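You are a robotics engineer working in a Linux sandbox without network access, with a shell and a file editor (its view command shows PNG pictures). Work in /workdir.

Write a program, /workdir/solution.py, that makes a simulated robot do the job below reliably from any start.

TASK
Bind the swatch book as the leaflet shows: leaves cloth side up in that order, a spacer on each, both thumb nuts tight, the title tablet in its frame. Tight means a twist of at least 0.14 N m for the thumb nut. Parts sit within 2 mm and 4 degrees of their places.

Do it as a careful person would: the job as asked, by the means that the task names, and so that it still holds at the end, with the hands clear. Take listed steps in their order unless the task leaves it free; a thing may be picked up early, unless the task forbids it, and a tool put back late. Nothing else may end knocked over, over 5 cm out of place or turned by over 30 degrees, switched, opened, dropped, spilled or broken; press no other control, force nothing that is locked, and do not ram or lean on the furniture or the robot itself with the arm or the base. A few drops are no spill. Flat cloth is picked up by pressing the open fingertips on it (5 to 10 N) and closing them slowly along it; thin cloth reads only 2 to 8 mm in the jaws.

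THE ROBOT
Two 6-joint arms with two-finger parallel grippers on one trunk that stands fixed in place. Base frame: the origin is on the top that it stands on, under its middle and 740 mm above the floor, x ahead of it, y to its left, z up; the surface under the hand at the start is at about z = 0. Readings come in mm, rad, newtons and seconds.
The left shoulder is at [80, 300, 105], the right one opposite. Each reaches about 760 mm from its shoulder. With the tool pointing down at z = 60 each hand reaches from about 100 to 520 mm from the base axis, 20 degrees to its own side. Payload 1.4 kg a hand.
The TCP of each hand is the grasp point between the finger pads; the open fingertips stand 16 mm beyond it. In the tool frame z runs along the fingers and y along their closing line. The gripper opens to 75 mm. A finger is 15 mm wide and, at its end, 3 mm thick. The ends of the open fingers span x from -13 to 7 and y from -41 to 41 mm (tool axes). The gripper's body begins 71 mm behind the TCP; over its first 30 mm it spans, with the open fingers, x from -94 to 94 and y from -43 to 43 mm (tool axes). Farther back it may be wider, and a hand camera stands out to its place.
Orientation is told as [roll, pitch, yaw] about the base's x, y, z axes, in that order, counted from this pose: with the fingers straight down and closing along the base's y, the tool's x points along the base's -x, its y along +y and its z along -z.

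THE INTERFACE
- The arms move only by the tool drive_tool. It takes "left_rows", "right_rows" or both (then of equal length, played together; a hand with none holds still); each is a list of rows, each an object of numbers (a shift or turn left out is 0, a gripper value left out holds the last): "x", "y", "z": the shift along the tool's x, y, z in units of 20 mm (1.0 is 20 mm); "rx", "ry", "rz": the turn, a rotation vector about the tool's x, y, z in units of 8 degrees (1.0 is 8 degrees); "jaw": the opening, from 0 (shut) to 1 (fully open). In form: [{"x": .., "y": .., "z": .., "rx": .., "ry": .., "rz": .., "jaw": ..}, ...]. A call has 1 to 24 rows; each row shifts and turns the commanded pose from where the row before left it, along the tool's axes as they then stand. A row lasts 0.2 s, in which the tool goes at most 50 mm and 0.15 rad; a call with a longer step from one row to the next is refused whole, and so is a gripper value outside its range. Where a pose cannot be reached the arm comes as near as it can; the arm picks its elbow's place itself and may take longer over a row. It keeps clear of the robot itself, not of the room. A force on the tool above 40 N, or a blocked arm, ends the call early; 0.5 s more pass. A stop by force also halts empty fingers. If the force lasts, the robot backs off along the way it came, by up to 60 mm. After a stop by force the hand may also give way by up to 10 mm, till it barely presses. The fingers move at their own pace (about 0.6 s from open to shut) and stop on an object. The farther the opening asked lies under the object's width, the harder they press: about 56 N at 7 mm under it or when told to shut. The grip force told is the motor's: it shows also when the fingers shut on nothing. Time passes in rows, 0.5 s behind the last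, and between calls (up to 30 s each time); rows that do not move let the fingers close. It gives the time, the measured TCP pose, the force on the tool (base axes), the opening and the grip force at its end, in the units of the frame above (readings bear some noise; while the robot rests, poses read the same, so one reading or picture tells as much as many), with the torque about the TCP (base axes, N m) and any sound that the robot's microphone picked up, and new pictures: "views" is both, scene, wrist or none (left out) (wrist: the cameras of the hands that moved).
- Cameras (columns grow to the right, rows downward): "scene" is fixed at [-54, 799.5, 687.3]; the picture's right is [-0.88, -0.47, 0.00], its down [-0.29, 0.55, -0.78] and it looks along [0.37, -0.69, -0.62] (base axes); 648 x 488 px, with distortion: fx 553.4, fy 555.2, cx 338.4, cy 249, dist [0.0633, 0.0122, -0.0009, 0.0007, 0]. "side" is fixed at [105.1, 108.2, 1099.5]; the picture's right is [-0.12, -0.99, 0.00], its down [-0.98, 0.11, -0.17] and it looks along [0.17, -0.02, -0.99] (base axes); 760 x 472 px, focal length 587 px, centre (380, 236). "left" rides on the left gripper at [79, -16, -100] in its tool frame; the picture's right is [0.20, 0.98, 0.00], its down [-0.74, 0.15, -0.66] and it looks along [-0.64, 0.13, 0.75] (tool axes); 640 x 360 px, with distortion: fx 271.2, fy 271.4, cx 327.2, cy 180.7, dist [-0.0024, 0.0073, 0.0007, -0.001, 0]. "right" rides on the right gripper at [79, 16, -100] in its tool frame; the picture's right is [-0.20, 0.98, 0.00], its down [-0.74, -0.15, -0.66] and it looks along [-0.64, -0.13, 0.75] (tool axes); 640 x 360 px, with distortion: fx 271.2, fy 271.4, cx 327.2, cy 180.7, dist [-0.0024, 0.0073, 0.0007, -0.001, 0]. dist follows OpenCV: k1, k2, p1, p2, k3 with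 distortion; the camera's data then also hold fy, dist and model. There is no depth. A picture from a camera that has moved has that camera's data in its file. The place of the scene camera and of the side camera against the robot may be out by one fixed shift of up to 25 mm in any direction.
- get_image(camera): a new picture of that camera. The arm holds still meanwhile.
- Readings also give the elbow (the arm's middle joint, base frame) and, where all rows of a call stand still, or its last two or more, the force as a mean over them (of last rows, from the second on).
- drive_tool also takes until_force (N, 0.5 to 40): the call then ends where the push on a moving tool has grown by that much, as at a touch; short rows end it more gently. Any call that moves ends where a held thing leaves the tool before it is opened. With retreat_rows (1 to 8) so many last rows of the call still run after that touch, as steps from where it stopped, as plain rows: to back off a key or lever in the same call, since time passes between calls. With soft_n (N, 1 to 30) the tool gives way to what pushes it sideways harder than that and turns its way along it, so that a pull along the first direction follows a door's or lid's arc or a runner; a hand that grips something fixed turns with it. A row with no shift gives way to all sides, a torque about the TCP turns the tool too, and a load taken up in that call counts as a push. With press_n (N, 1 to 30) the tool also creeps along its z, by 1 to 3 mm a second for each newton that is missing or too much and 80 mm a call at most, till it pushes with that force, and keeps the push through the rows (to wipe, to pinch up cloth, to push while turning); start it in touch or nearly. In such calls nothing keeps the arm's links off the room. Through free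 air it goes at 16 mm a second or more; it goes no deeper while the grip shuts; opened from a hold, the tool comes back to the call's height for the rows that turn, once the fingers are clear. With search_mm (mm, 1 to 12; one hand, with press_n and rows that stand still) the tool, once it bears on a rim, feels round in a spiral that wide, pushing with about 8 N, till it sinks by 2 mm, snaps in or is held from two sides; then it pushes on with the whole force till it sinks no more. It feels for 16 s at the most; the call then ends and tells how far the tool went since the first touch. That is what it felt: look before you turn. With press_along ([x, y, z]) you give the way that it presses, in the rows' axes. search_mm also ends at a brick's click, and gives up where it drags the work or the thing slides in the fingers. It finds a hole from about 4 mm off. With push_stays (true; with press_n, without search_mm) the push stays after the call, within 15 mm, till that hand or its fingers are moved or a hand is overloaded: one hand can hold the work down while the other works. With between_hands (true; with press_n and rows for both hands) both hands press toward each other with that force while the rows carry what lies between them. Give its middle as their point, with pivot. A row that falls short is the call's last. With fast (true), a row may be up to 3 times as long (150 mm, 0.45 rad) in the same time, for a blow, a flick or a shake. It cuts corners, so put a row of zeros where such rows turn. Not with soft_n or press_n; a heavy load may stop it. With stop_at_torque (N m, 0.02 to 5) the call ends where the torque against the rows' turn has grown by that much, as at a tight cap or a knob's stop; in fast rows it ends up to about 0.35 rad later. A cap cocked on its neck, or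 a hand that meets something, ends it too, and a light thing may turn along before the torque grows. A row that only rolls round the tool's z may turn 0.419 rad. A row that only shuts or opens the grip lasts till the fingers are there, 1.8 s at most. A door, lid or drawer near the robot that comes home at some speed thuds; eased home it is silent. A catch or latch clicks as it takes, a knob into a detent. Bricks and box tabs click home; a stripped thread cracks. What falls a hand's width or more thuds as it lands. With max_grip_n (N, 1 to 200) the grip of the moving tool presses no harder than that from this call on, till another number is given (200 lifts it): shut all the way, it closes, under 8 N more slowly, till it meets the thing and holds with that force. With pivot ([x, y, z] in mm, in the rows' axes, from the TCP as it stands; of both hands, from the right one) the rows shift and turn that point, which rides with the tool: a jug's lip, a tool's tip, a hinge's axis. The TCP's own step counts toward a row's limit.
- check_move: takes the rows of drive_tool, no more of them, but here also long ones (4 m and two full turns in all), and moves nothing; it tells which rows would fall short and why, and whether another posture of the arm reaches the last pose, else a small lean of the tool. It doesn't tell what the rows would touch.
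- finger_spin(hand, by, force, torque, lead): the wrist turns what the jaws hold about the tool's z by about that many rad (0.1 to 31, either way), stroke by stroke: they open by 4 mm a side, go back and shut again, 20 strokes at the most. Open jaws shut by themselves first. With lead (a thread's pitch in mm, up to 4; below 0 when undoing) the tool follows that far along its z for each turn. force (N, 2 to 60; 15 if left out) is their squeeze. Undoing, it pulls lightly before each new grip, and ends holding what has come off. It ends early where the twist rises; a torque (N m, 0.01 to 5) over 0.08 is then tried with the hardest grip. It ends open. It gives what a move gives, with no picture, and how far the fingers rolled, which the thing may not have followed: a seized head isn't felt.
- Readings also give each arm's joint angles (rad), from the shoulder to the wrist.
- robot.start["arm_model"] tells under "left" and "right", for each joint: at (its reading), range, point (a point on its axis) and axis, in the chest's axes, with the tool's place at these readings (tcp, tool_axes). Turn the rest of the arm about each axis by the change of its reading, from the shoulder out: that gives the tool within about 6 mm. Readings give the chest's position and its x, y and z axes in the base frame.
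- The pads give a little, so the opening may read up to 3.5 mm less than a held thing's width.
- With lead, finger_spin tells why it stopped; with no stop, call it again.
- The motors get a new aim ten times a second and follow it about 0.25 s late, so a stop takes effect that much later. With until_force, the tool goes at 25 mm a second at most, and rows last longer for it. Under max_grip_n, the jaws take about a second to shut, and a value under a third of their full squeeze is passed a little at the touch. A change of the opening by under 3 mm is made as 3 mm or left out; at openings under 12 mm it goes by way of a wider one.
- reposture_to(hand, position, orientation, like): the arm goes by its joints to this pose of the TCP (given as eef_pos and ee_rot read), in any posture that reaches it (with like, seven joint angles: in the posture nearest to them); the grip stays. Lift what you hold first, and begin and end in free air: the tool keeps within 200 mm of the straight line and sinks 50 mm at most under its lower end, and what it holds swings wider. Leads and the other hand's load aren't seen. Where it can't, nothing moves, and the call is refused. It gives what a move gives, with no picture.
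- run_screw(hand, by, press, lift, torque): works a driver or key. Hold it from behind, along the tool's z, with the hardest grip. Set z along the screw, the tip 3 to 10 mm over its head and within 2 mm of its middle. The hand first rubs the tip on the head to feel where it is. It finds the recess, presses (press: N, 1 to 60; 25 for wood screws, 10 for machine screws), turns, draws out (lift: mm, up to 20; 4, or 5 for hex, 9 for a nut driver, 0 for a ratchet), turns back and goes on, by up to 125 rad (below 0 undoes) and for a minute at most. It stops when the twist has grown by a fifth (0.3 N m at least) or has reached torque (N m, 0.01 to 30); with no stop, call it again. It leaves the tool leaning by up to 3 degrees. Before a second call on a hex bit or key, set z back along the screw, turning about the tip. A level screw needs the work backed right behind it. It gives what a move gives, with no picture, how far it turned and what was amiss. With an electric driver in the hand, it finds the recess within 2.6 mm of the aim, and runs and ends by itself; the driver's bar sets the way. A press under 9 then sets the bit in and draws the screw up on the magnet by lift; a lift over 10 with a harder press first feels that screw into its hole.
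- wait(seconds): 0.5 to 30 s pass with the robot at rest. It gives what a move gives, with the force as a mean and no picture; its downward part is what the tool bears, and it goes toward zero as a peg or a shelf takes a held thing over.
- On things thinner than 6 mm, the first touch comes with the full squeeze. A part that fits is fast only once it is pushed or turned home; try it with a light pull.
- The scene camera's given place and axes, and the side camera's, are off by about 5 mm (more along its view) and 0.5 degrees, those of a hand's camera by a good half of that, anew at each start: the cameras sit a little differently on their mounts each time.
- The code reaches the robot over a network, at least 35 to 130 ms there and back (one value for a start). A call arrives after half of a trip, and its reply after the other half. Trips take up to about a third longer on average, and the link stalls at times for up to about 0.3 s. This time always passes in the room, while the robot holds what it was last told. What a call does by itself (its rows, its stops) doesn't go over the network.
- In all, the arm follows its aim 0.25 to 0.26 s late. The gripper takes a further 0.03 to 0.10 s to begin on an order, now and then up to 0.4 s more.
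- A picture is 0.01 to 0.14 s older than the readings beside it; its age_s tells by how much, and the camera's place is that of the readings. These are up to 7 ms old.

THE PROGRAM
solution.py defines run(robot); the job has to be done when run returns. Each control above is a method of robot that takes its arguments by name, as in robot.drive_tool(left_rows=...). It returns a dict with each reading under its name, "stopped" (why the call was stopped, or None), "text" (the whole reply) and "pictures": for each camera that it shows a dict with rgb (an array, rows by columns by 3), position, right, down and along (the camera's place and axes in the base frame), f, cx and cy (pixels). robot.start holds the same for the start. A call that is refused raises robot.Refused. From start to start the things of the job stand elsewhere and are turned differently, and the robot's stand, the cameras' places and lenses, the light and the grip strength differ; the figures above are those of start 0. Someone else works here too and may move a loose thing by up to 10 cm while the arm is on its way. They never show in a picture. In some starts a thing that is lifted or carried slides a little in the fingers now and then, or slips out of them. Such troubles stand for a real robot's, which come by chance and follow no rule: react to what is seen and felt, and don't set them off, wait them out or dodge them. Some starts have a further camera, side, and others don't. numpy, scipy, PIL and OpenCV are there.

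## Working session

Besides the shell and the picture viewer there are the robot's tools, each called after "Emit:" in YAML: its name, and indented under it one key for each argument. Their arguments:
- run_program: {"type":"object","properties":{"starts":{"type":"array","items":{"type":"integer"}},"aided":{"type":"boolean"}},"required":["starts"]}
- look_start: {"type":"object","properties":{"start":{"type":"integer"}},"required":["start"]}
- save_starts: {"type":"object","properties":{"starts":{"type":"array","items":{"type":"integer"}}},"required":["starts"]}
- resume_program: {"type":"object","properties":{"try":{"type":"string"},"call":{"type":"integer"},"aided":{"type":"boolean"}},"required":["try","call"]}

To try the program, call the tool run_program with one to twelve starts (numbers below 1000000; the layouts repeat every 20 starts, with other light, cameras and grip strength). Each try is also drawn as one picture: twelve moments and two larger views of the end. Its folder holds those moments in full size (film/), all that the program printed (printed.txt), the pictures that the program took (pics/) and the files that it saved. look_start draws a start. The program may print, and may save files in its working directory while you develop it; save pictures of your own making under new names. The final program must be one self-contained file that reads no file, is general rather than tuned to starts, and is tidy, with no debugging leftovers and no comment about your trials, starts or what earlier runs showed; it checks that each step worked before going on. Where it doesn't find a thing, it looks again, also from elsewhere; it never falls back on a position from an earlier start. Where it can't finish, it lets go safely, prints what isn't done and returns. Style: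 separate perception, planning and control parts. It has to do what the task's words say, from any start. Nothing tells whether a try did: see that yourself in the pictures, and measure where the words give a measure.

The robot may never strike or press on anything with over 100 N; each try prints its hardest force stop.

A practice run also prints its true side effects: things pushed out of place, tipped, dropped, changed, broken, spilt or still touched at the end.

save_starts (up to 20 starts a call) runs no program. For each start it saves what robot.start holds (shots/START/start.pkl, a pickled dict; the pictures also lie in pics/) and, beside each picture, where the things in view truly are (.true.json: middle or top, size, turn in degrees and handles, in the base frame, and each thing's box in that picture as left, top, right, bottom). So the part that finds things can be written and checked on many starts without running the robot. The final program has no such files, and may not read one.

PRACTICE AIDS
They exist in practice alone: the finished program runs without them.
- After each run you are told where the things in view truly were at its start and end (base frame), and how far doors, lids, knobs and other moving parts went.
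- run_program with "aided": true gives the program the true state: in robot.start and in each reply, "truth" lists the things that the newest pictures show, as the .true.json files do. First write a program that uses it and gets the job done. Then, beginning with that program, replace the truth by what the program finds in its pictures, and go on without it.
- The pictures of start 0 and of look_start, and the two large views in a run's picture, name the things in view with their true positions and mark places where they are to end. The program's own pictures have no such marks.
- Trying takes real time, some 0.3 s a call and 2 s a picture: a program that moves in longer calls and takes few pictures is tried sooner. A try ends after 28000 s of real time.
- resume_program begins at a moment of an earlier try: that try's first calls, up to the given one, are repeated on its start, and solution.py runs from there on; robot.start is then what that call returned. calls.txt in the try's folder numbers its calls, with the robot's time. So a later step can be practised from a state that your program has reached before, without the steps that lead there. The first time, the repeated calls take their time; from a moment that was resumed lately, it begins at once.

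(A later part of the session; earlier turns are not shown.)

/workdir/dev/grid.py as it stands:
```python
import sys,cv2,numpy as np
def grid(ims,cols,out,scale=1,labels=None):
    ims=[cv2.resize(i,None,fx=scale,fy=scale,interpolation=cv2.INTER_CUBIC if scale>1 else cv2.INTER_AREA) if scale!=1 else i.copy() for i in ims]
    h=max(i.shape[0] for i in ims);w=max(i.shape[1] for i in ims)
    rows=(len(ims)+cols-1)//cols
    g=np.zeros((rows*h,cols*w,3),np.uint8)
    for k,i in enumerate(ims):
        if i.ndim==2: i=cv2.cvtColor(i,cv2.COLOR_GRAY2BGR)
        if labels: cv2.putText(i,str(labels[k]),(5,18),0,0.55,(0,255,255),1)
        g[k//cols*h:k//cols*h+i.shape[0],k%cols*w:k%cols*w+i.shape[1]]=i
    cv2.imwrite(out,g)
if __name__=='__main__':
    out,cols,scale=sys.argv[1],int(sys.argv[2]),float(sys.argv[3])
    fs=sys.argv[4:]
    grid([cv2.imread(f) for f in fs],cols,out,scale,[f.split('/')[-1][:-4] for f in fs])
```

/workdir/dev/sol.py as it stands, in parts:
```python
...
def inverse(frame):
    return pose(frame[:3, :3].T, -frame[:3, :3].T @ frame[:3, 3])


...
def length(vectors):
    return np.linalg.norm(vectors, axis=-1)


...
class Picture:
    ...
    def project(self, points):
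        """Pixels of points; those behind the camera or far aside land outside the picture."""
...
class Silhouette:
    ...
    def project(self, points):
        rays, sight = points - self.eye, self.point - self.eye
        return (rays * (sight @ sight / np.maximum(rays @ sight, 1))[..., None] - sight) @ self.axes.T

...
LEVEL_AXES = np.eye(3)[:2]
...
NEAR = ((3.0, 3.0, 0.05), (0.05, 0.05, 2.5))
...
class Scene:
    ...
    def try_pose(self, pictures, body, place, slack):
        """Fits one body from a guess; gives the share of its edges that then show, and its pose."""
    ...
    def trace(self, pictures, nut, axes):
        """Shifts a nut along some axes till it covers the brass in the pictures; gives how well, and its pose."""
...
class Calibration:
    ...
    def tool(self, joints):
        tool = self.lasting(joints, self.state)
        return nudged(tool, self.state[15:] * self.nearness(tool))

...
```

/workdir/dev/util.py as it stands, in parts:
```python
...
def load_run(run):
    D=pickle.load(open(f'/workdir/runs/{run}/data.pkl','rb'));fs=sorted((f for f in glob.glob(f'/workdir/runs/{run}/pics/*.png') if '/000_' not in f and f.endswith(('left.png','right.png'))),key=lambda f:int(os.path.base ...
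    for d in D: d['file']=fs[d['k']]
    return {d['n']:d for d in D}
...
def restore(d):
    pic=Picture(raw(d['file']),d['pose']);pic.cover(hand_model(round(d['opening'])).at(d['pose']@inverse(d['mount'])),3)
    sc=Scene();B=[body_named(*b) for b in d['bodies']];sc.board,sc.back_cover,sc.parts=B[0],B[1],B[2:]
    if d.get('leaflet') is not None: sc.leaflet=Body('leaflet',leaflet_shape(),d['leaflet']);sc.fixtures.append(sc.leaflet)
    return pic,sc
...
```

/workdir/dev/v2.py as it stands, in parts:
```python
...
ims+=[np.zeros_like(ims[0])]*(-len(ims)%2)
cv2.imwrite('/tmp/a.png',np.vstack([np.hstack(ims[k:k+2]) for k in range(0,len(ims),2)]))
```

```bash
cd /workdir && awk '/#### next nut/{p=1} p' runs/027_start21/log.txt | cut -c1-170 | grep -v "twist\|jaws" | head -130
```

```text
522 #### next nut t 862.8 cpu 206
522 == pick left nut t 862.8 [408.3 111.7   6.    0.    0.    0. ] tool [408.3 111.7  26.5 180.    0.  180. ]
  look 526 l [409. 111.  69.] innov [-0.5 -0.1 -0.   0.1 -0.6 -0.1] n309 0.97 t0.4 F [-0.1, 0.0, 0.6]
      measure nut 0.95 [408.  111.4   6.    0.    0.    0. ] d [-0.3 -0.2  0.   0.   0.   0. ] ERR [-0.2 -0.1  0. ] yaw 2.6/116.0 tilt 0.0/0
  look 529 l [409. 112.  38.] innov [ 0.8  0.8 -0.   0.1 -0.2  0. ] n325 0.93 t0.5 F [-0.4, -0.3, 0.1]
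      measure nut 0.95 [407.9 111.5   6.    0.    0.    0. ] d [-0.1  0.   0.   0.   0.   0. ] ERR [-0.3 -0.1  0. ] yaw 2.6/116.0 tilt 0.0/0
  look 535 l [407. 112.  40.] innov [-0.1 -0.6  0.5 -0.  -0.1  0. ] n216 0.95 t0.4 F [-6.4, 2.2, -2.2]
      load 0.94 [407.2 112.3  21.3   0.2   0.3   0.2] dgrip [ 0.6 -0.1  0.5 -0.   0.   0. ] slide 0.8 ERR [-1.  -0.2 -0.7] yaw 2.8/115.0 tilt 0.3/1
535 == screw left nut t 880.6 [331.5  73.8  42.3   0.    0.  -42.4] 
  look 538 l [332.  74.  90.] innov [ 0.2  0.4 -0.2  0.2 -0.2  0.2] n991 0.82 t1.3 F [-0.5, 0.4, -0.9]
      load 0.98 [332.6  74.   71.    0.2  -0.2 -41.9] dgrip [-0.2  0.1 -0.2  0.   0.  -0. ] slide 0.3 ERR [-0.8  0.1  1. ] yaw -39.3/73.0 tilt 0.3/1
  look 541 l [331.  75.  72.] innov [-0.2  0.2  0.1  0.1 -0.2  0.1] n942 0.86 t0.9 F [0.3, -1.3, -1.2]
      load 0.19 [330.9  74.7  53.1   0.2  -0.1 -42.5] dgrip [-0.  0. -0. -0.  0.  0.] slide 0.0 ERR [-0.6 -0.3  0.1] yaw -39.9/73.0 tilt 0.2/1
      home_in 545 tries 4 [ 0.03 -0.49  0.09 -0.03  0.15  0.01]
  look 547 l [332.  73.  68.] innov [-0.5  0.1  0.   0.  -0.2 -0. ] n938 0.85 t1.2 F [0.5, 0.4, 1.8]
      load -0.00 [331.3  72.6  48.8  -0.1  -0.3 -42.5] dgrip [ 0.  0. -0. -0.  0.  0.] slide 0.0 ERR [-0.  -1.4 -0.2] yaw -39.9/65.0 tilt 0.3/1
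      IS_IN 547 False [ 0.7 -1.  -1.2 -0.1 -0.3 -0. ]
      IS_IN 548 False [ 1.  -0.7 -1.3 -0.2 -0.2 -0. ]
      IS_IN 549 True [ 1.   0.2 -1.2 -0.2 -0.8  0.1]
      roll 550 2.05 -0.05->-2.00 True [332.4  74.3  67.9] F [3.6, -6.7, 2.5] T 0.08
  look 551 l [331.  73.  68.] innov [-1.5 -0.9 -0.4  0.   0.2 -0.2] n943 0.65 t0.9 F [3.6, -6.7, 2.5]
      load -0.22 [ 330.5   73.2   48.4    0.3   -1.  -160.4] dgrip [-0.  0. -0. -0.  0. -0.] slide 0.0 ERR [-0.8 -0.7  0.4] yaw -157.8/-53.0 tilt 1.0/0
      roll 556 4.29 2.04->-2.02 True [328.4  71.9  63.1] F [5.4, -5.1, 0.0] T 0.09
      roll 563 4.28 2.03->-2.02 True [327.8  71.8  63.2] F [2.0, -1.3, 0.3] T 0.08
      roll 570 4.28 2.03->-2.02 True [328.2  72.2  63.8] F [4.6, -4.9, 0.0] T 0.1
      roll 577 4.27 2.02->-2.02 True [327.2  71.2  63.7] F [6.0, -5.1, 0.7] T -0.05
      roll 584 4.27 2.02->-2.02 True [327.2  71.1  63.4] F [6.1, -5.4, -0.1] T 0.05
      roll 591 4.28 2.03->-2.02 True [327.3  71.4  63.3] F [2.0, -3.9, -0.4] T 0.07
      roll 595 4.26 2.02->-2.02 True [327.6  71.   64.2] F [6.5, -5.6, 0.2] T 0.0
      roll 599 4.27 2.02->-2.02 True [327.7  71.   63.6] F [5.3, -6.6, 0.8] T 0.09
      roll 603 4.27 2.02->-0.23 False [331.   70.6  63.2] F [-2.1, 1.8, 0.2] T -0.15
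      roll 605 0.12 -0.23->-0.30 True [331.3  70.1  63.7] F [5.8, -5.2, 2.1] T 0.3
      roll 609 0.05 -0.31->-0.34 True [331.2  70.2  63.6] F [1.1, -1.0, -0.1] T 0.28
      roll 613 0.04 -0.35->-0.38 True [331.1  70.5  63.4] F [-2.2, 1.7, 1.2] T 0.21
618 #### next nut t 1027.0 cpu 213
618 == pick left nut t 1027.0 [213.8 -92.8   6.    0.    0.    0. ] tool [213.8 -92.8  26.5 180.    0.  180. ]
  look 622 l [213. -91.  66.] innov [ 0.1  1.3 -0.6  0.   0.2 -0.3] n783 0.85 t0.9 F [-5.3, 10.1, -3.5]
      measure nut 0.93 [214.5 -92.2   6.    0.    0.    0. ] d [0.7 0.6 0.  0.  0.  0. ] ERR [0.8 0.7 0. ] yaw 2.6/-70.0 tilt 0.0/0
  look 624 l [213. -93.  41.] innov [-0.9  0.6  0.1  0.1  0.1 -0. ] n752 0.82 t0.8 F [-1.0, 0.4, 1.6]
      measure nut 0.86 [214.7 -92.3   6.    0.    0.    0. ] d [ 0.2 -0.1  0.   0.   0.   0. ] ERR [1.  0.6 0. ] yaw 2.6/-70.0 tilt 0.0/0
  look 630 l [214. -91.  40.] innov [ 0.2  0.2  0.4 -0.2  0.1  0.1] n621 0.93 t0.6 F [-4.7, 9.1, -2.5]
      load 0.94 [213.7 -90.9  20.3   0.6   0.4  -0. ] dgrip [-0.1  0.  -0.1  0.  -0.   0. ] slide 0.1 ERR [1.  0.9 0.3] yaw 2.6/-71.0 tilt 0.8/1
630 == screw left nut t 1043.5 [329.4  25.8  42.3   0.    0.  -48. ] 
  look 633 l [329.  25.  88.] innov [-0.8 -0.8 -0.8  0.3 -0.6  0. ] n904 0.83 t1.3 F [-2.5, 2.5, -1.4]
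      load 0.93 [329.4  25.   67.8   0.8   0.2 -48. ] dgrip [-0.  0. -0. -0.  0. -0.] slide 0.1 ERR [ 1.2 -1.1 -3.2] yaw -45.4/-119.0 tilt 0.9/1
  look 636 l [329.  26.  74.] innov [-0.1  0.5 -0.3  0.  -0.2  0.1] n949 0.84 t1.5 F [2.5, -2.9, -0.7]
      load 0.29 [329.3  26.2  53.4  -0.1  -0.2 -47.9] dgrip [-0.  0. -0. -0. -0. -0.] slide 0.0 ERR [ 1.  -1.8 -2.6] yaw -45.3/-119.0 tilt 0.2/1
      home_in 640 tries 4 [ 0.14 -0.1   0.36 -0.18  0.   -0.16]
  look 642 l [330.  26.  67.] innov [ 0.   0.4  0.  -0.  -0.1  0.1] n950 0.83 t1.5 F [2.5, -2.1, 1.3]
      load 0.09 [329.6  26.   46.9  -0.   -0.2 -48. ] dgrip [-0.  0. -0.  0. -0. -0.] slide 0.0 ERR [ 1.4 -2.  -3.1] yaw -45.4/-119.0 tilt 0.2/1
      IS_IN 642 True [ 0.   0.3 -3.1 -0.  -0.2 -0. ]
      roll 643 2.05 -0.06->-2.00 True [331.2  29.4  67.7] F [-2.4, 0.6, 0.9] T 0.04
  look 644 l [330.  29.  67.] innov [-0.8 -0.8 -0.8  0.1  0.2 -0.2] n1013 0.76 t1.5 F [-2.4, 0.6, 0.9]
      load -0.17 [ 330.4   28.6   46.6    0.1   -0.4 -165.1] dgrip [-0. -0. -0. -0. -0. -0.] slide 0.0 ERR [-1.9 -1.3 -3.4] yaw -162.5/124.0 tilt 0.4/1
Trying again: the nut has not taken its thread.
646 == put_down left nut t 1069.1 [223.7  12.9   6.1   0.5   0.7 -84.2] 
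  look 650 l [226.  10.  48.] innov [ 2.3 -1.6 -2.3  0.1  0.5 -0.1] n1089 0.78 t1.1 F [0.2, 0.1, 0.5]
      load 0.47 [226.2  10.2  27.5   0.2   0.4 -84.4] dgrip [-0.  0. -0.  0.  0. -0.] slide 0.0 ERR [ 0.8 -3.6 -3.5] yaw -81.8/167.0 tilt 0.4/1
654 #### next nut t 1081.7 cpu 223
  look 658 l [220.  54.  91.] innov [ 0.6 -0.5 -0.6  0.   0.2 -0. ] n812 0.74 t0.9 F [-1.2, 1.5, 0.0]
  look 660 l [259.  40.  90.] innov [ 1.7  0.4 -0.5  0.3  0.5  0.1] n607 0.80 t0.9 F [-0.3, 1.9, 0.8]
  look 663 l [187.  33.  88.] innov [ 1.1 -0.5 -0.2 -0.1  0.9 -0.5] n749 0.82 t0.7 F [0.6, -1.1, 0.7]
    FOUND nut [223.8  14.9   6.    0.    0.    0. ] ([(0.99), (0.9)], 3, (0.95), 0) ERR [ 0.2 -0.9  0. ] yaw 2.6/167.0 tilt 0.0/0
  find_parts 3 t1.0 missing [] hints []
663 == pick left nut t 1097.7 [223.8  14.9   6.    0.    0.    0. ] tool [223.8  14.9  26.5 180.    0.  180. ]
  look 667 l [224.  15.  68.] innov [-0.6  0.1 -0.8 -0.3  0.1 -0.1] n771 0.74 t0.9 F [-0.4, -0.1, 0.3]
      measure nut 0.95 [223.9  13.9   6.    0.    0.    0. ] d [ 0.1 -1.   0.   0.   0.   0. ] ERR [ 0.3 -1.9  0. ] yaw 2.6/167.0 tilt 0.0/0
  look 669 l [224.  14.  40.] innov [ 0.2 -0.   0.  -0.2  0.1  0. ] n724 0.73 t0.8 F [-0.1, 0.4, 0.6]
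      measure nut 0.88 [224.2  13.5   6.    0.    0.    0. ] d [ 0.3 -0.3  0.   0.   0.   0. ] ERR [ 0.6 -2.2  0. ] yaw 2.6/167.0 tilt 0.0/0
  look 674 l [224.  15.  41.] innov [ 0.2 -0.1  0.  -0.  -0.  -0. ] n604 0.69 t0.6 F [1.0, 0.5, -1.4]
      load 0.94 [223.6  15.2  21.6   0.3   0.2   0. ] dgrip [ 0.1 -0.   0.   0.   0.  -0. ] slide 0.1 ERR [ 1.  -1.6 -0.4] yaw 2.6/167.0 tilt 0.4/1
674 == screw left nut t 1111.0 [329.4  25.8  42.3   0.    0.  -47.8] 
  look 677 l [329.  23.  91.] innov [ 0.4  0.6 -1.1  0.4 -0.6  0. ] n891 0.71 t1.4 F [5.7, -5.1, 2.5]
      load 0.93 [329.2  23.1  71.4   0.5  -0.4 -48.2] dgrip [ 0.1 -0.   0.1 -0.  -0.   0. ] slide 0.1 ERR [ 1.1  0.1 -0.6] yaw -45.6/118.0 tilt 0.7/1
  look 681 l [328.  28.  72.] innov [-0.1  0.4 -0.3  0.1 -0.3  0.1] n924 0.71 t1.5 F [-0.6, 1.1, -1.8]
      load 0.08 [327.6  28.3  52.5   0.2   0.5 -47.8] dgrip [-0.  0. -0.  0. -0. -0.] slide 0.0 ERR [ 0.2 -0.9 -0.5] yaw -45.2/120.0 tilt 0.5/8
      home_in 685 tries 4 [0.03 0.78 0.64 0.05 0.16 0.  ]
  look 687 l [329.  26.  72.] innov [-0.3  0.7 -0.1  0.  -0.2  0.1] n1003 0.72 t1.5 F [1.8, -1.1, 2.4]
      load 0.18 [329.   27.   52.2   0.1  -0.6 -47.7] dgrip [-0.  0. -0.  0.  0.  0.] slide 0.0 ERR [ 0.7 -1.  -0.8] yaw -45.1/120.0 tilt 0.6/8
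      IS_IN 687 False [-1.1  0.5  2.3  0.1 -0.6  0.1]
      IS_IN 688 False [-0.6 -0.2  2.3 -0.  -0.4  0.1]
      IS_IN 689 False [-0.5  0.3  2.4 -0.  -0.4  0.1]
      IS_IN 690 False [-0.4 -0.1  2.3  0.  -0.2  0.1]
      home_in 695 tries 4 [ 0.07 -0.78 -0.17 -0.05 -0.06 -0.06]
  look 697 l [329.  26.  71.] innov [-0.   0.2 -0.3 -0.1 -0.2 -0. ] n1046 0.64 t1.4 F [3.1, -2.4, 5.1]
      load 0.26 [329.1  25.6  51.5   0.2  -0.7 -47.8] dgrip [-0.  0. -0. -0. -0.  0.] slide 0.0 ERR [-1.2 -0.4  1.5] yaw -45.2/121.0 tilt 0.7/3
      IS_IN 697 False [ 0.  -0.4  1.6  0.2 -0.7  0. ]
      IS_IN 698 False [-0.1 -0.4  1.7  0.1 -0.5  0. ]
      IS_IN 699 False [-0.7 -0.2  1.5  0.1 -0.9  0.1]
      IS_IN 700 False [-0.6 -0.1  1.5  0.1 -0.9  0. ]
      home_in 705 tries 4 [-0.55  0.97 -0.46  0.58  0.31  0.03]
  look 707 l [330.  26.  71.] innov [ 0.   0.2 -0.1  0.  -0.   0. ] n1000 0.64 t1.1 F [4.1, -5.2, 6.4]
      load 0.21 [329.1  26.   51.4   0.2   0.5 -47.9] dgrip [-0. -0. -0.  0. -0.  0.] slide 0.0 ERR [-0.1 -0.1  1.4] yaw -45.3/121.0 tilt 0.5/3
      IS_IN 707 False [-0.3 -0.1  1.4  0.2  0.5 -0. ]
      IS_IN 708 False [-0.1 -0.3  1.5  0.2  0.5 -0. ]
      IS_IN 709 False [-0.1 -0.1  1.4  0.2  0.6 -0. ]
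      IS_IN 710 False [-0.1 -0.1  1.4  0.2  0.6 -0. ]
      home_in 715 tries 4 [ 0.05 -0.41 -0.28 -0.05  0.09  0.09]
  look 717 l [330.  26.  71.] innov [-0.   0.  -0.1  0.  -0.1 -0. ] n1083 0.54 t1.5 F [3.5, -4.9, 3.7]
      load 0.30 [329.8  25.8  51.6  -0.1  -0.1 -47.8] dgrip [-0. -0. -0.  0. -0. -0.] slide 0.0 ERR [-0.5 -0.2  1.6] yaw -45.2/121.0 tilt 0.1/3
      IS_IN 717 False [ 0.3  0.2  1.6 -0.1 -0.1  0.1]
      IS_IN 718 False [ 0.2  0.4  1.7 -0.1 -0.5  0.1]
      IS_IN 719 False [ 0.2  0.4  1.7 -0.1 -0.5  0.1]
      IS_IN 720 False [ 0.6  0.3  1.4 -0.1 -0.5  0.1]
      home_in 725 tries 4 [ 0.57 -0.43  0.24 -0.01  0.   -0.16]
  look 727 l [330.  25.  71.] innov [ 0.4  0.3 -0.1 -0.1 -0.1  0.1] n1099 0.52 t1.7 F [1.9, -2.2, 3.3]
      load 0.36 [330.1  25.1  52.   -0.   -0.8 -47.8] dgrip [-0.  0. -0. -0.  0.  0.] slide 0.0 ERR [-0.1  0.2  1. ] yaw -45.2/123.0 tilt 0.8/9
      IS_IN 727 False [ 1.   0.   2.  -0.  -0.8  0. ]
      IS_IN 728 False [ 1.  -0.4  2.  -0.1 -0.9 -0. ]
      IS_IN 729 False [ 0.8 -0.8  2.  -0.1 -1.2 -0.1]
      IS_IN 730 False [ 0.8 -0.8  2.  -0.1 -1.2 -0.1]
      home_in 735 tries 4 [ 0.61 -0.82 -0.27 -0.17 -0.22 -0.02]
  look 737 l [330.  26.  71.] innov [ 0.3  0.  -0.1 -0.  -0.1  0.1] n979 0.59 t1.5 F [2.8, -2.4, 4.4]
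      load 0.20 [330.1  25.6  51.8   0.1  -0.8 -47.8] dgrip [-0.  0. -0. -0. -0. -0.] slide 0.0 ERR [-0.2 -0.4  0.8] yaw -45.2/123.0 tilt 0.8/9
      IS_IN 737 False [ 0.7  0.3  1.8  0.1 -0.8  0.1]
      IS_IN 738 False [-0.1  0.3  1.9  0.1 -1.   0.1]
      IS_IN 739 False [-0.2 -0.   2.1  0.1 -1.3 -0. ]
      IS_IN 740 False [-0.3  0.7  2.4  0.1 -1.7  0.1]
      home_in 745 tries 4 [-0.42  0.46 -0.81  0.06  0.28  0.06]
  look 747 l [330.  25.  70.] innov [-0.3  0.  -0.1  0.  -0.1  0. ] n935 0.58 t1.5 F [1.3, -1.9, 3.7]
      load 0.29 [329.8  24.7  51.1  -0.1   0.  -47.7] dgrip [-0. -0. -0.  0.  0. -0.] slide 0.0 ERR [ 0.7 -0.3  0.1] yaw -45.1/115.0 tilt 0.1/2
      IS_IN 747 False [ 1.2 -0.5  1.1 -0.1  0.   0.1]
      IS_IN 748 False [ 1.4 -1.2  1.2 -0.2  0.3 -0.1]
      IS_IN 749 False [ 1.2 -0.2  1.3 -0.2  0.3  0. ]
      IS_IN 750 False [ 1.2 -0.2  1.3 -0.2  0.3  0. ]
Trying again: the nut did not go on.
752 == put_down left nut t 1206.0 [ 223.6   12.8    6.    -0.1   -0.3 -140.4] 
  look 755 l [225.  11.  46.] innov [ 1.3 -0.5 -1.9  0.2  0.4  0.3] n543 0.71 t0.9 F [0.2, 0.3, -0.4]
      load 0.46 [ 225.1   10.8   27.1   -0.    -0.5 -140.2] dgrip [-0.  0. -0. -0. -0.  0.] slide 0.0 ERR [ 0.7 -0.9  0.1] yaw -137.6/22.0 tilt 0.5/2
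759 #### next nut t 1217.0 cpu 244
```

```bash
cd /workdir && cat src/2_edges.py
```

```text
# ======================================================================================================
# Perception: fitting bodies and the camera to the edges in a picture
# ======================================================================================================

# Relative changes of R, G and B as brightness and two hues; shadows hardly change the hues.
OPPONENT = np.array([[1 / 3, 1 / 3, 1 / 3], [0.9, 0.0, -0.9], [-0.5, 1.0, -0.5]])
LIGHTINGS = ((0.4, 1.0), (0.9, 1.0), (0.7, 0.45))  # how bright upright faces, and a held body, may be
FARTHEST = 600.0  # edges beyond this distance are not used
GAMMA = 1.7  # edges blur evenly in RGB values raised to this power


class Picture:
    """A hand camera's picture. Its pose has x to the right, y down and z along the view."""

    def __init__(self, data, place):
        self.rgb = data["rgb"].astype(np.float32)
        self.focal = np.array([data["f"], data.get("fy", data["f"])])
        self.centre = np.array([data["cx"], data["cy"]])
        self.distortion = np.array(data.get("dist", np.zeros(5)), float)
        self.pose = place
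        self.covered = np.zeros(self.rgb.shape[:2], np.uint8)
        self.plan = None

    @property
    def eye(self):
        return self.pose[:3, 3]

    def project(self, points):
        """Pixels of points; those behind the camera or far aside land outside the picture."""
        local = (points - self.eye) @ self.pose[:3, :3]
        depth = np.maximum(local[..., 2], 1e-3)
        x, y = np.clip(local[..., 0] / depth, -2, 2), np.clip(local[..., 1] / depth, -2, 2)
        k1, k2, p1, p2, k3 = self.distortion
        r2 = x * x + y * y
        gain = 1 + r2 * (k1 + r2 * (k2 + r2 * k3))
        bent = [x * gain + 2 * p1 * x * y + p2 * (r2 + 2 * x * x), y * gain + p1 * (r2 + 2 * y * y) + 2 * p2 * x * y]
        return np.stack(bent, axis=-1) * self.focal + self.centre

    def cover(self, body, margin):
        """Marks the pixels that a body, the hand, takes up."""
        self.covered[:] = 0
        for solid in body.shape:
            outline = cv2.convexHull(self.project(carry(body.pose, solid.corners)).round().astype(np.int32))
            cv2.fillConvexPoly(self.covered, outline, 1)
        self.covered = cv2.dilate(self.covered, np.ones((2 * margin + 1,) * 2, np.uint8))

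    def shows(self, pixels, border=3):
        size = np.array(self.covered.shape[::-1])
        inside = np.all((pixels >= border) & (pixels <= size - 1 - border), axis=-1)
        nearest = np.clip(pixels, 0, size - 1).astype(int)
        return inside & (self.covered[nearest[..., 1], nearest[..., 0]] == 0)

    def shows_well(self, body, distance):
        return length(body.centre - self.eye) < distance and self.shows(self.project(body.points())).mean() > 0.6

    def colours(self, pixels):
        """Colours at a two-dimensional array of pixels."""
        pixels = pixels.astype(np.float32)
        return cv2.remap(self.rgb, pixels[..., 0], pixels[..., 1], cv2.INTER_LINEAR, borderMode=cv2.BORDER_REPLICATE)


def cast_rays(bodies, eye, targets):
    """What the rays through the targets meet: the share of the way to it, its colour, if it is upright and held."""
    rays = targets - eye
    way = np.full(len(rays), np.inf)
    colour = np.tile(np.array(COLOURS["table"], float), (len(rays), 1))
    upright, held = np.zeros((2, len(rays)), bool)
    for body in bodies:
        local_eye, local_rays = carry(inverse(body.pose), eye), rays @ body.pose[:3, :3]
        for solid in body.shape:
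            normals = solid.planes[:, :3]
            speed = local_rays @ normals.T
            crossing = -(normals @ local_eye + solid.planes[:, 3]) / np.where(speed == 0, 1e-12, speed)
            entries = np.where(speed < 0, crossing, -np.inf)
            entry, leave = entries.max(axis=1), np.where(speed >= 0, crossing, np.inf).min(axis=1)
            hit = (entry > 0) & (entry < leave) & (entry < way)
            way[hit], colour[hit], held[hit] = entry[hit], COLOURS[solid.colour], body.held
            upright[hit] = (normals @ body.pose[2, :3])[entries[hit].argmax(axis=1)] < 0.5
    return way, colour, upright, held


def edge_points(picture, body, spacing):
    """Points on a body's edges, about spacing pixels apart, and the edges' directions there."""
    eye = carry(inverse(body.pose), picture.eye)
    segments = carry(body.pose, np.vstack([solid.edges(eye) for solid in body.shape if solid.sharp]))
    spans = segments[:, 1] - segments[:, 0]
    sizes = length(spans)
    counts = np.where(sizes < 4, 1, sizes - 2).astype(int) * (sizes > 0.7)
    index = np.repeat(np.arange(len(segments)), counts)
    along = np.arange(len(index)) - np.repeat(np.cumsum(counts) - counts / 2 - 0.5, counts)
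    directions = unit(spans)[index]
    points = segments.mean(axis=1)[index] + along[:, None] * directions
    pixels = picture.project(points)
    steps = np.minimum(length(np.diff(pixels, axis=0, prepend=pixels[:1])), spacing)
    keep = np.diff(np.cumsum(steps) // spacing, prepend=-1) > 0
    keep &= picture.shows(pixels) & (length(points - picture.eye) < FARTHEST)
    return points[keep], directions[keep]


def visible_edges(picture, bodies, scene, spacing):
    """For points on the edges that should show: where they are, whose they are, their colour steps under each
    lighting, their pixels, the normals there, and how many pixels a shift moves them along these."""
    found = [edge_points(picture, body, spacing * min(1.0, body.size / 60)) for body in bodies]
    owner = np.concatenate([np.full(len(points), k) for k, (points, _) in enumerate(found)])
    points, directions = (np.vstack(column) for column in zip(*found))
    distance = length(points - picture.eye)
    aside = unit(np.cross(points - picture.eye, directions)) * (0.8 * distance / picture.focal[0])[:, None]
    met = cast_rays(scene, picture.eye, np.vstack([points, points + aside, points - aside]))
    way, colour, upright, held = (value.reshape(3, len(points), *value.shape[1:]) for value in met)
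    steps = []
    for side_light, hand_light in LIGHTINGS:
        _, ahead, behind = colour * (np.where(upright, side_light, 1.0) * np.where(held, hand_light, 1.0))[..., None]
        steps.append((ahead - behind) / ((ahead + behind) / 2 + 8) @ OPPONENT.T)
    steps = np.stack(steps, axis=1)
    mirrored = np.all(colour[1:] == COLOURS["brass"], axis=(0, 2))  # brass on brass shows only reflections
    keep = ((1 - way[0]) * distance < 0.15) & (length(steps).max(axis=1) > 0.12) & ~mirrored
    points = points[keep]
    pixels = picture.project(points)
    slopes = np.stack([picture.project(points + 0.01 * axis) - pixels for axis in np.eye(3)], axis=1) / 0.01
    normals = unit(np.einsum("nij,ni->nj", slopes, directions[keep]))[:, ::-1] * (-1, 1)
    normals *= np.sign(np.einsum("nij,ni,nj->n", slopes, aside[keep], normals))[:, None]
    return points, owner[keep], steps[keep], pixels, normals, np.einsum("nij,nj->ni", slopes, normals)


class Outline:
    """The edges of some bodies as they should show in some pictures."""

    def __init__(self, pictures, bodies, scene, spacing=5):
        views = [visible_edges(picture, bodies, scene, spacing) for picture in pictures]
        self.views = [(picture, *view[3:5]) for picture, view in zip(pictures, views) if len(view[0])]
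        self.points, self.owner, self.steps, self.pixels, _, self.gains = map(np.concatenate, zip(*views))
        self.sure = length(self.steps).min(axis=1) > 0.15

    def motion(self, origin):
        """How far each point moves across its edge, in pixels, for a twist about origin."""
        return np.hstack([self.gains, np.cross(self.points - origin, self.gains)])

    def evidence(self, reach, step):
        """Offsets across the edges, and how much of the expected colour step is seen at each."""
        offsets = np.arange(-reach - 3, reach + 3 + step / 2, step)
        profiles, shown = [], []
        for picture, pixels, normals in self.views:
            line = pixels[:, None] + offsets[:, None] * normals[:, None]
            tangents = normals[:, None, ::-1] * (1, -1)
            profiles.append(np.mean([picture.colours(line + k * tangents) for k in (-2, -1, 0, 1, 2)], axis=0))
            shown.append(picture.shows(line, border=1))
        profile = (np.concatenate(profiles) + 8) ** GAMMA
        slope = gaussian_filter1d(profile, 0.7 / step, axis=1, order=1) / step / GAMMA
        seen = slope / gaussian_filter1d(profile, 3 / step, axis=1) @ OPPONENT.T / 0.36
        sizes = np.maximum(length(self.steps), 0.25)
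        share = (np.einsum("nsc,nhc->nsh", seen, unit(self.steps)) / np.minimum(sizes, 0.8)[:, None]).max(axis=2)
        keep = np.abs(offsets) <= reach + 1e-6
        return offsets[keep], (share * np.concatenate(shown))[:, keep]

    def matches(self, reach):
        """The offset of the nearest good edge at each point, and whether there is one."""
        offsets, share = self.evidence(reach, 0.5)
        peaks = (share[:, 1:-1] >= share[:, :-2]) & (share[:, 1:-1] > share[:, 2:])
        merit = peaks * np.minimum(share[:, 1:-1], 1) * np.exp(-0.5 * (offsets[1:-1] / (0.6 * reach)) ** 2)
        best, rows = merit.argmax(axis=1) + 1, np.arange(len(share))
        before, peak, after = share[rows, best - 1], share[rows, best], share[rows, best + 1]
        offset = offsets[best] + 0.25 * (before - after) / np.minimum(before - 2 * peak + after, -1e-6)
        found = (peak > 0.25) & peaks[rows, best - 1]
        return np.where(found, offset, 0.0), found


def search_twist(outline, motion, covariance, rng):
    """The twist that lays the outline on the most edges, by drawing ever closer samples from the prior."""
    width = np.percentile(np.sqrt(np.einsum("ni,ij,nj->n", motion, covariance, motion)), 75)
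    reach = int(np.clip(3 * width + 2, 4, 45))
    _, share = outline.evidence(reach, 1.0)
    share = np.pad(np.clip(2 * share - 0.2, 0, 1), ((0, 0), (1, 1)))
    rows, information = np.arange(len(share)), np.linalg.inv(covariance)
    mean, scatter = np.zeros(6), covariance * 1.5
    for blur in np.geomspace(max(width / 3, 0.8), 0.6, int(5 + min(width, 7))):
        smooth = gaussian_filter1d(share, blur, axis=1, mode="constant") * np.sqrt(blur)
        twists = mean + rng.standard_normal((1500, 6)) @ np.linalg.cholesky(scatter + 1e-5 * covariance).T
        columns = np.clip((twists @ motion.T + reach + 1.5).astype(int), 0, share.shape[1] - 1)
        score = smooth[rows, columns].sum(axis=1) - 0.4 * np.einsum("ki,ij,kj->k", twists, information, twists)
        best = twists[np.argsort(-score)[:40]]
        mean, scatter = best.mean(axis=0), np.cov(best.T) * 1.6
    return mean


class Fit:
    """Moves the bodies with slack, and the camera of the first picture, till the edges agree with the pictures."""

    def __init__(self, pictures, covariance, bodies, scene=None):
        self.pictures, self.picture, self.bodies, self.scene = pictures, pictures[0], bodies, scene or bodies
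        self.rng = np.random.default_rng(0)
        self.camera_prior = self.picture.pose, covariance
        self.priors = {body: (self.own_pose(body), spread(body.pose, *body.slack)) for body in bodies if body.slack}
        self.covariance = covariance
        self.support, self.count = {}, {}

    def own_pose(self, body):
        """A held body's prior rides with the camera."""
        return inverse(self.picture.pose) @ body.pose if body.held else body.pose

    def prior_pose(self, body):
        return self.picture.pose @ self.priors[body][0] if body.held else self.priors[body][0]

    def move_camera(self, twist):
        before = self.picture.pose
        self.picture.pose = nudged(before, twist)
        for body in self.scene:
            if body.held:
                body.pose = self.picture.pose @ inverse(before) @ body.pose

    def search_camera(self, landmarks, scale=1.0):
        outline = Outline(self.pictures, landmarks, self.scene, spacing=8)
        if len(outline.points) >= 15:
            motion = -outline.motion(self.picture.eye)
            self.move_camera(search_twist(outline, motion, self.camera_prior[1] * scale ** 2, self.rng))

    def search_body(self, body, scale=1.0):
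        outline = Outline(self.pictures, [body], self.scene)
        if len(outline.points) >= 8:
            motion = outline.motion(body.position)
            body.pose = nudged(body.pose, search_twist(outline, motion, self.priors[body][1] * scale ** 2, self.rng))

    def refine(self, reaches=(3.0, 2.0, 2.0)):
        """Robust Gauss-Newton steps on all poses together. Notes the share of each body's edges that was seen."""
        free = list(self.priors)
        held = np.array([body.held for body in self.bodies])
        prior = np.zeros((6 + 6 * len(free),) * 2)
        for k, covariance in enumerate([self.camera_prior[1]] + [self.priors[body][1] for body in free]):
            prior[6 * k:6 * k + 6, 6 * k:6 * k + 6] = np.linalg.inv(covariance)
        self.support, self.count = dict.fromkeys(self.bodies, 0.0), dict.fromkeys(self.bodies, 0)
        for reach in reaches:
            outline = Outline(self.pictures, self.bodies, self.scene)
            if len(outline.points) == 0:
                return
            offset, found = outline.matches(reach)
            owned = {body: outline.owner == k for k, body in enumerate(self.bodies)}
            motion = np.hstack([-outline.motion(self.picture.eye) * ~held[outline.owner, None]]
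                               + [outline.motion(body.position) * owned[body][:, None] for body in free])
            pull = prior @ np.concatenate([twist_between(self.picture.pose, self.camera_prior[0])]
                                          + [twist_between(body.pose, self.prior_pose(body)) for body in free])
            step = np.zeros(len(prior))
            for scale in (1.5, 0.8, 0.5, 0.5):
                weight = found / (1 + ((offset - motion @ step) / scale) ** 2) / 0.8 ** 2
                information = motion.T @ (motion * weight[:, None]) + prior
                step = np.linalg.solve(information, motion.T @ (weight * offset) + pull)
            self.move_camera(step[:6])
            for k, body in enumerate(free, start=1):
                body.pose = nudged(body.pose, step[6 * k:6 * k + 6])
            agrees = found & (np.abs(offset - motion @ step) < 1.0)
            for body, mine in owned.items():
                self.count[body] = np.sum(mine & outline.sure)
                self.support[body] = np.sum(mine & outline.sure & agrees) / max(self.count[body], 1)
            self.covariance = np.linalg.inv(information)[:6, :6]


class Silhouette:
    """The brass that a picture shows around a point, drawn on a plane through the point that faces the camera.
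    Where other brass is known to be, nothing counts."""

    CELL, REACH = 0.5, 17.0

    def __init__(self, picture, point, others):
        self.eye, self.point = picture.eye, point
        self.axes = np.linalg.svd((point - self.eye)[None])[2][1:]
        steps = np.arange(-self.REACH, self.REACH + self.CELL / 2, self.CELL)
        self.grid = np.stack(np.meshgrid(steps, steps, indexing="ij"), axis=-1)
        pixels = picture.project(point + self.grid @ self.axes)
        self.red, _, blue = np.moveaxis(picture.colours(pixels) + 8, -1, 0)
        self.shown = picture.shows(pixels, border=1)
        self.shown &= ~binary_dilation(self.draw(others) > 0, iterations=3)
        warmth = (self.red - blue) / (self.red + blue)
        outer = (length(self.grid) > 14) & (self.shown | (self.shown.mean() < 0.2))
        brass = warmth > 0.6 * np.percentile(warmth[length(self.grid) < 8], 60) + 0.4 * np.median(warmth[outer])
        glint = self.red > 1.15 * np.percentile(self.red[outer], 90)
        self.mask = binary_opening(binary_fill_holes(binary_closing(brass | glint)), np.ones((5, 5))) & self.shown

    def project(self, points):
        rays, sight = points - self.eye, self.point - self.eye
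        return (rays * (sight @ sight / np.maximum(rays @ sight, 1))[..., None] - sight) @ self.axes.T

    def draw(self, bodies, shift=0.0):
        """The share of each cell that the brass of these bodies takes up."""
        canvas = np.zeros(np.multiply(self.shown.shape, 4), np.uint8)
        for body in bodies:
            for solid in body.shape:
                if solid.colour == "brass":
                    cells = (self.project(carry(body.pose, solid.corners)) + shift + self.REACH) / self.CELL
                    corners = np.clip(cells[:, ::-1] * 4 + 1.5, -1e4, 1e4).round().astype(np.int32)
                    cv2.fillConvexPoly(canvas, cv2.convexHull(corners), 255)
        return cv2.resize(canvas, self.shown.shape, interpolation=cv2.INTER_AREA) / 255 * self.shown

    def miss(self, body):
        """The way from the middle of a body's silhouette to that of the brass."""
        drawn, seen = (np.tensordot(mask, self.grid, 2) / max(mask.sum(), 1) for mask in (self.draw([body]), self.mask))
        return seen - drawn

    def overlap(self, body):
        """How well a body covers the brass once their middles are laid together: 1 at best, less if little shows."""
        drawn = self.draw([body], self.miss(body))
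        return np.minimum(drawn, self.mask).sum() / max(np.maximum(drawn, self.mask).sum(), 200 / self.CELL ** 2)

    def is_dark_at(self, point):
        """Whether there is a dark spot, such as a bore, near a point."""
        distance = length(self.grid - self.project(point))
        around = np.median(self.red[(distance > 4) & (distance < 6)])
        return cv2.GaussianBlur(self.red, (0, 0), 2)[distance < 3.5].min() < 0.45 * around
```

```bash
cd /workdir/dev && cat > v3.py <<'EOF'
from util import *
ims=[]
for a in sys.argv[1:]:
    run,n=a.split(':');d=load_run(run)[int(n)];pic,sc=restore(d);tool=d['pose']@inverse(d['mount'])
    nut=min([p for p in sc.parts if p.kind=='nut'],key=lambda p:length(p.centre-tool[:3,3]))
    p=pic.project(nut.centre)
    im=cv2.getRectSubPix(np.ascontiguousarray(pic.rgb[...,::-1]),(100,100),tuple(p));im=cv2.resize(np.clip((im/255)**.6*255,0,255).astype(np.uint8),None,fx=4,fy=4,interpolation=cv2.INTER_CUBIC);cv2.putText(im,a,(2,14),0,.5,(0,0,255));ims.append(im)
    s,pl=sc.try_pose([pic],nut,nut.pose,NEAR);print(a,'edges %.2f'%s,pl[:3,3]-nut.position,'trace %.2f'%sc.trace([pic],nut,LEVEL_AXES)[0])
ims+=[np.zeros_like(ims[0])]*(-len(ims)%4)
cv2.imwrite('/tmp/a.png',np.vstack([np.hstack(ims[k:k+4]) for k in range(0,len(ims),4)]))
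EOF
python v3.py 027_start23:884 027_start23:887 027_start23:551 027_start23:554 027_start21:630 027_start21:633 027_start21:677 027_start21:681
```

```text
027_start23:884 edges 0.88 [-0.73 -0.12 -0.  ] trace 0.76
027_start23:887 edges 0.96 [-0.98  0.84 -0.  ] trace 0.32
027_start23:551 edges 1.00 [ 0.48 -0.07  0.01] trace 0.98
027_start23:554 edges 0.94 [ 0.46  0.38 -0.  ] trace 0.40
027_start21:630 edges 0.86 [0.07 0.6  0.01] trace 0.93
027_start21:633 edges 0.75 [ 0.27 -0.32 -0.  ] trace 0.94
027_start21:677 edges 1.00 [ 0.56 -0.27  0.01] trace 0.93
027_start21:681 edges 0.86 [0.11 0.21 0.  ] trace 0.06
```

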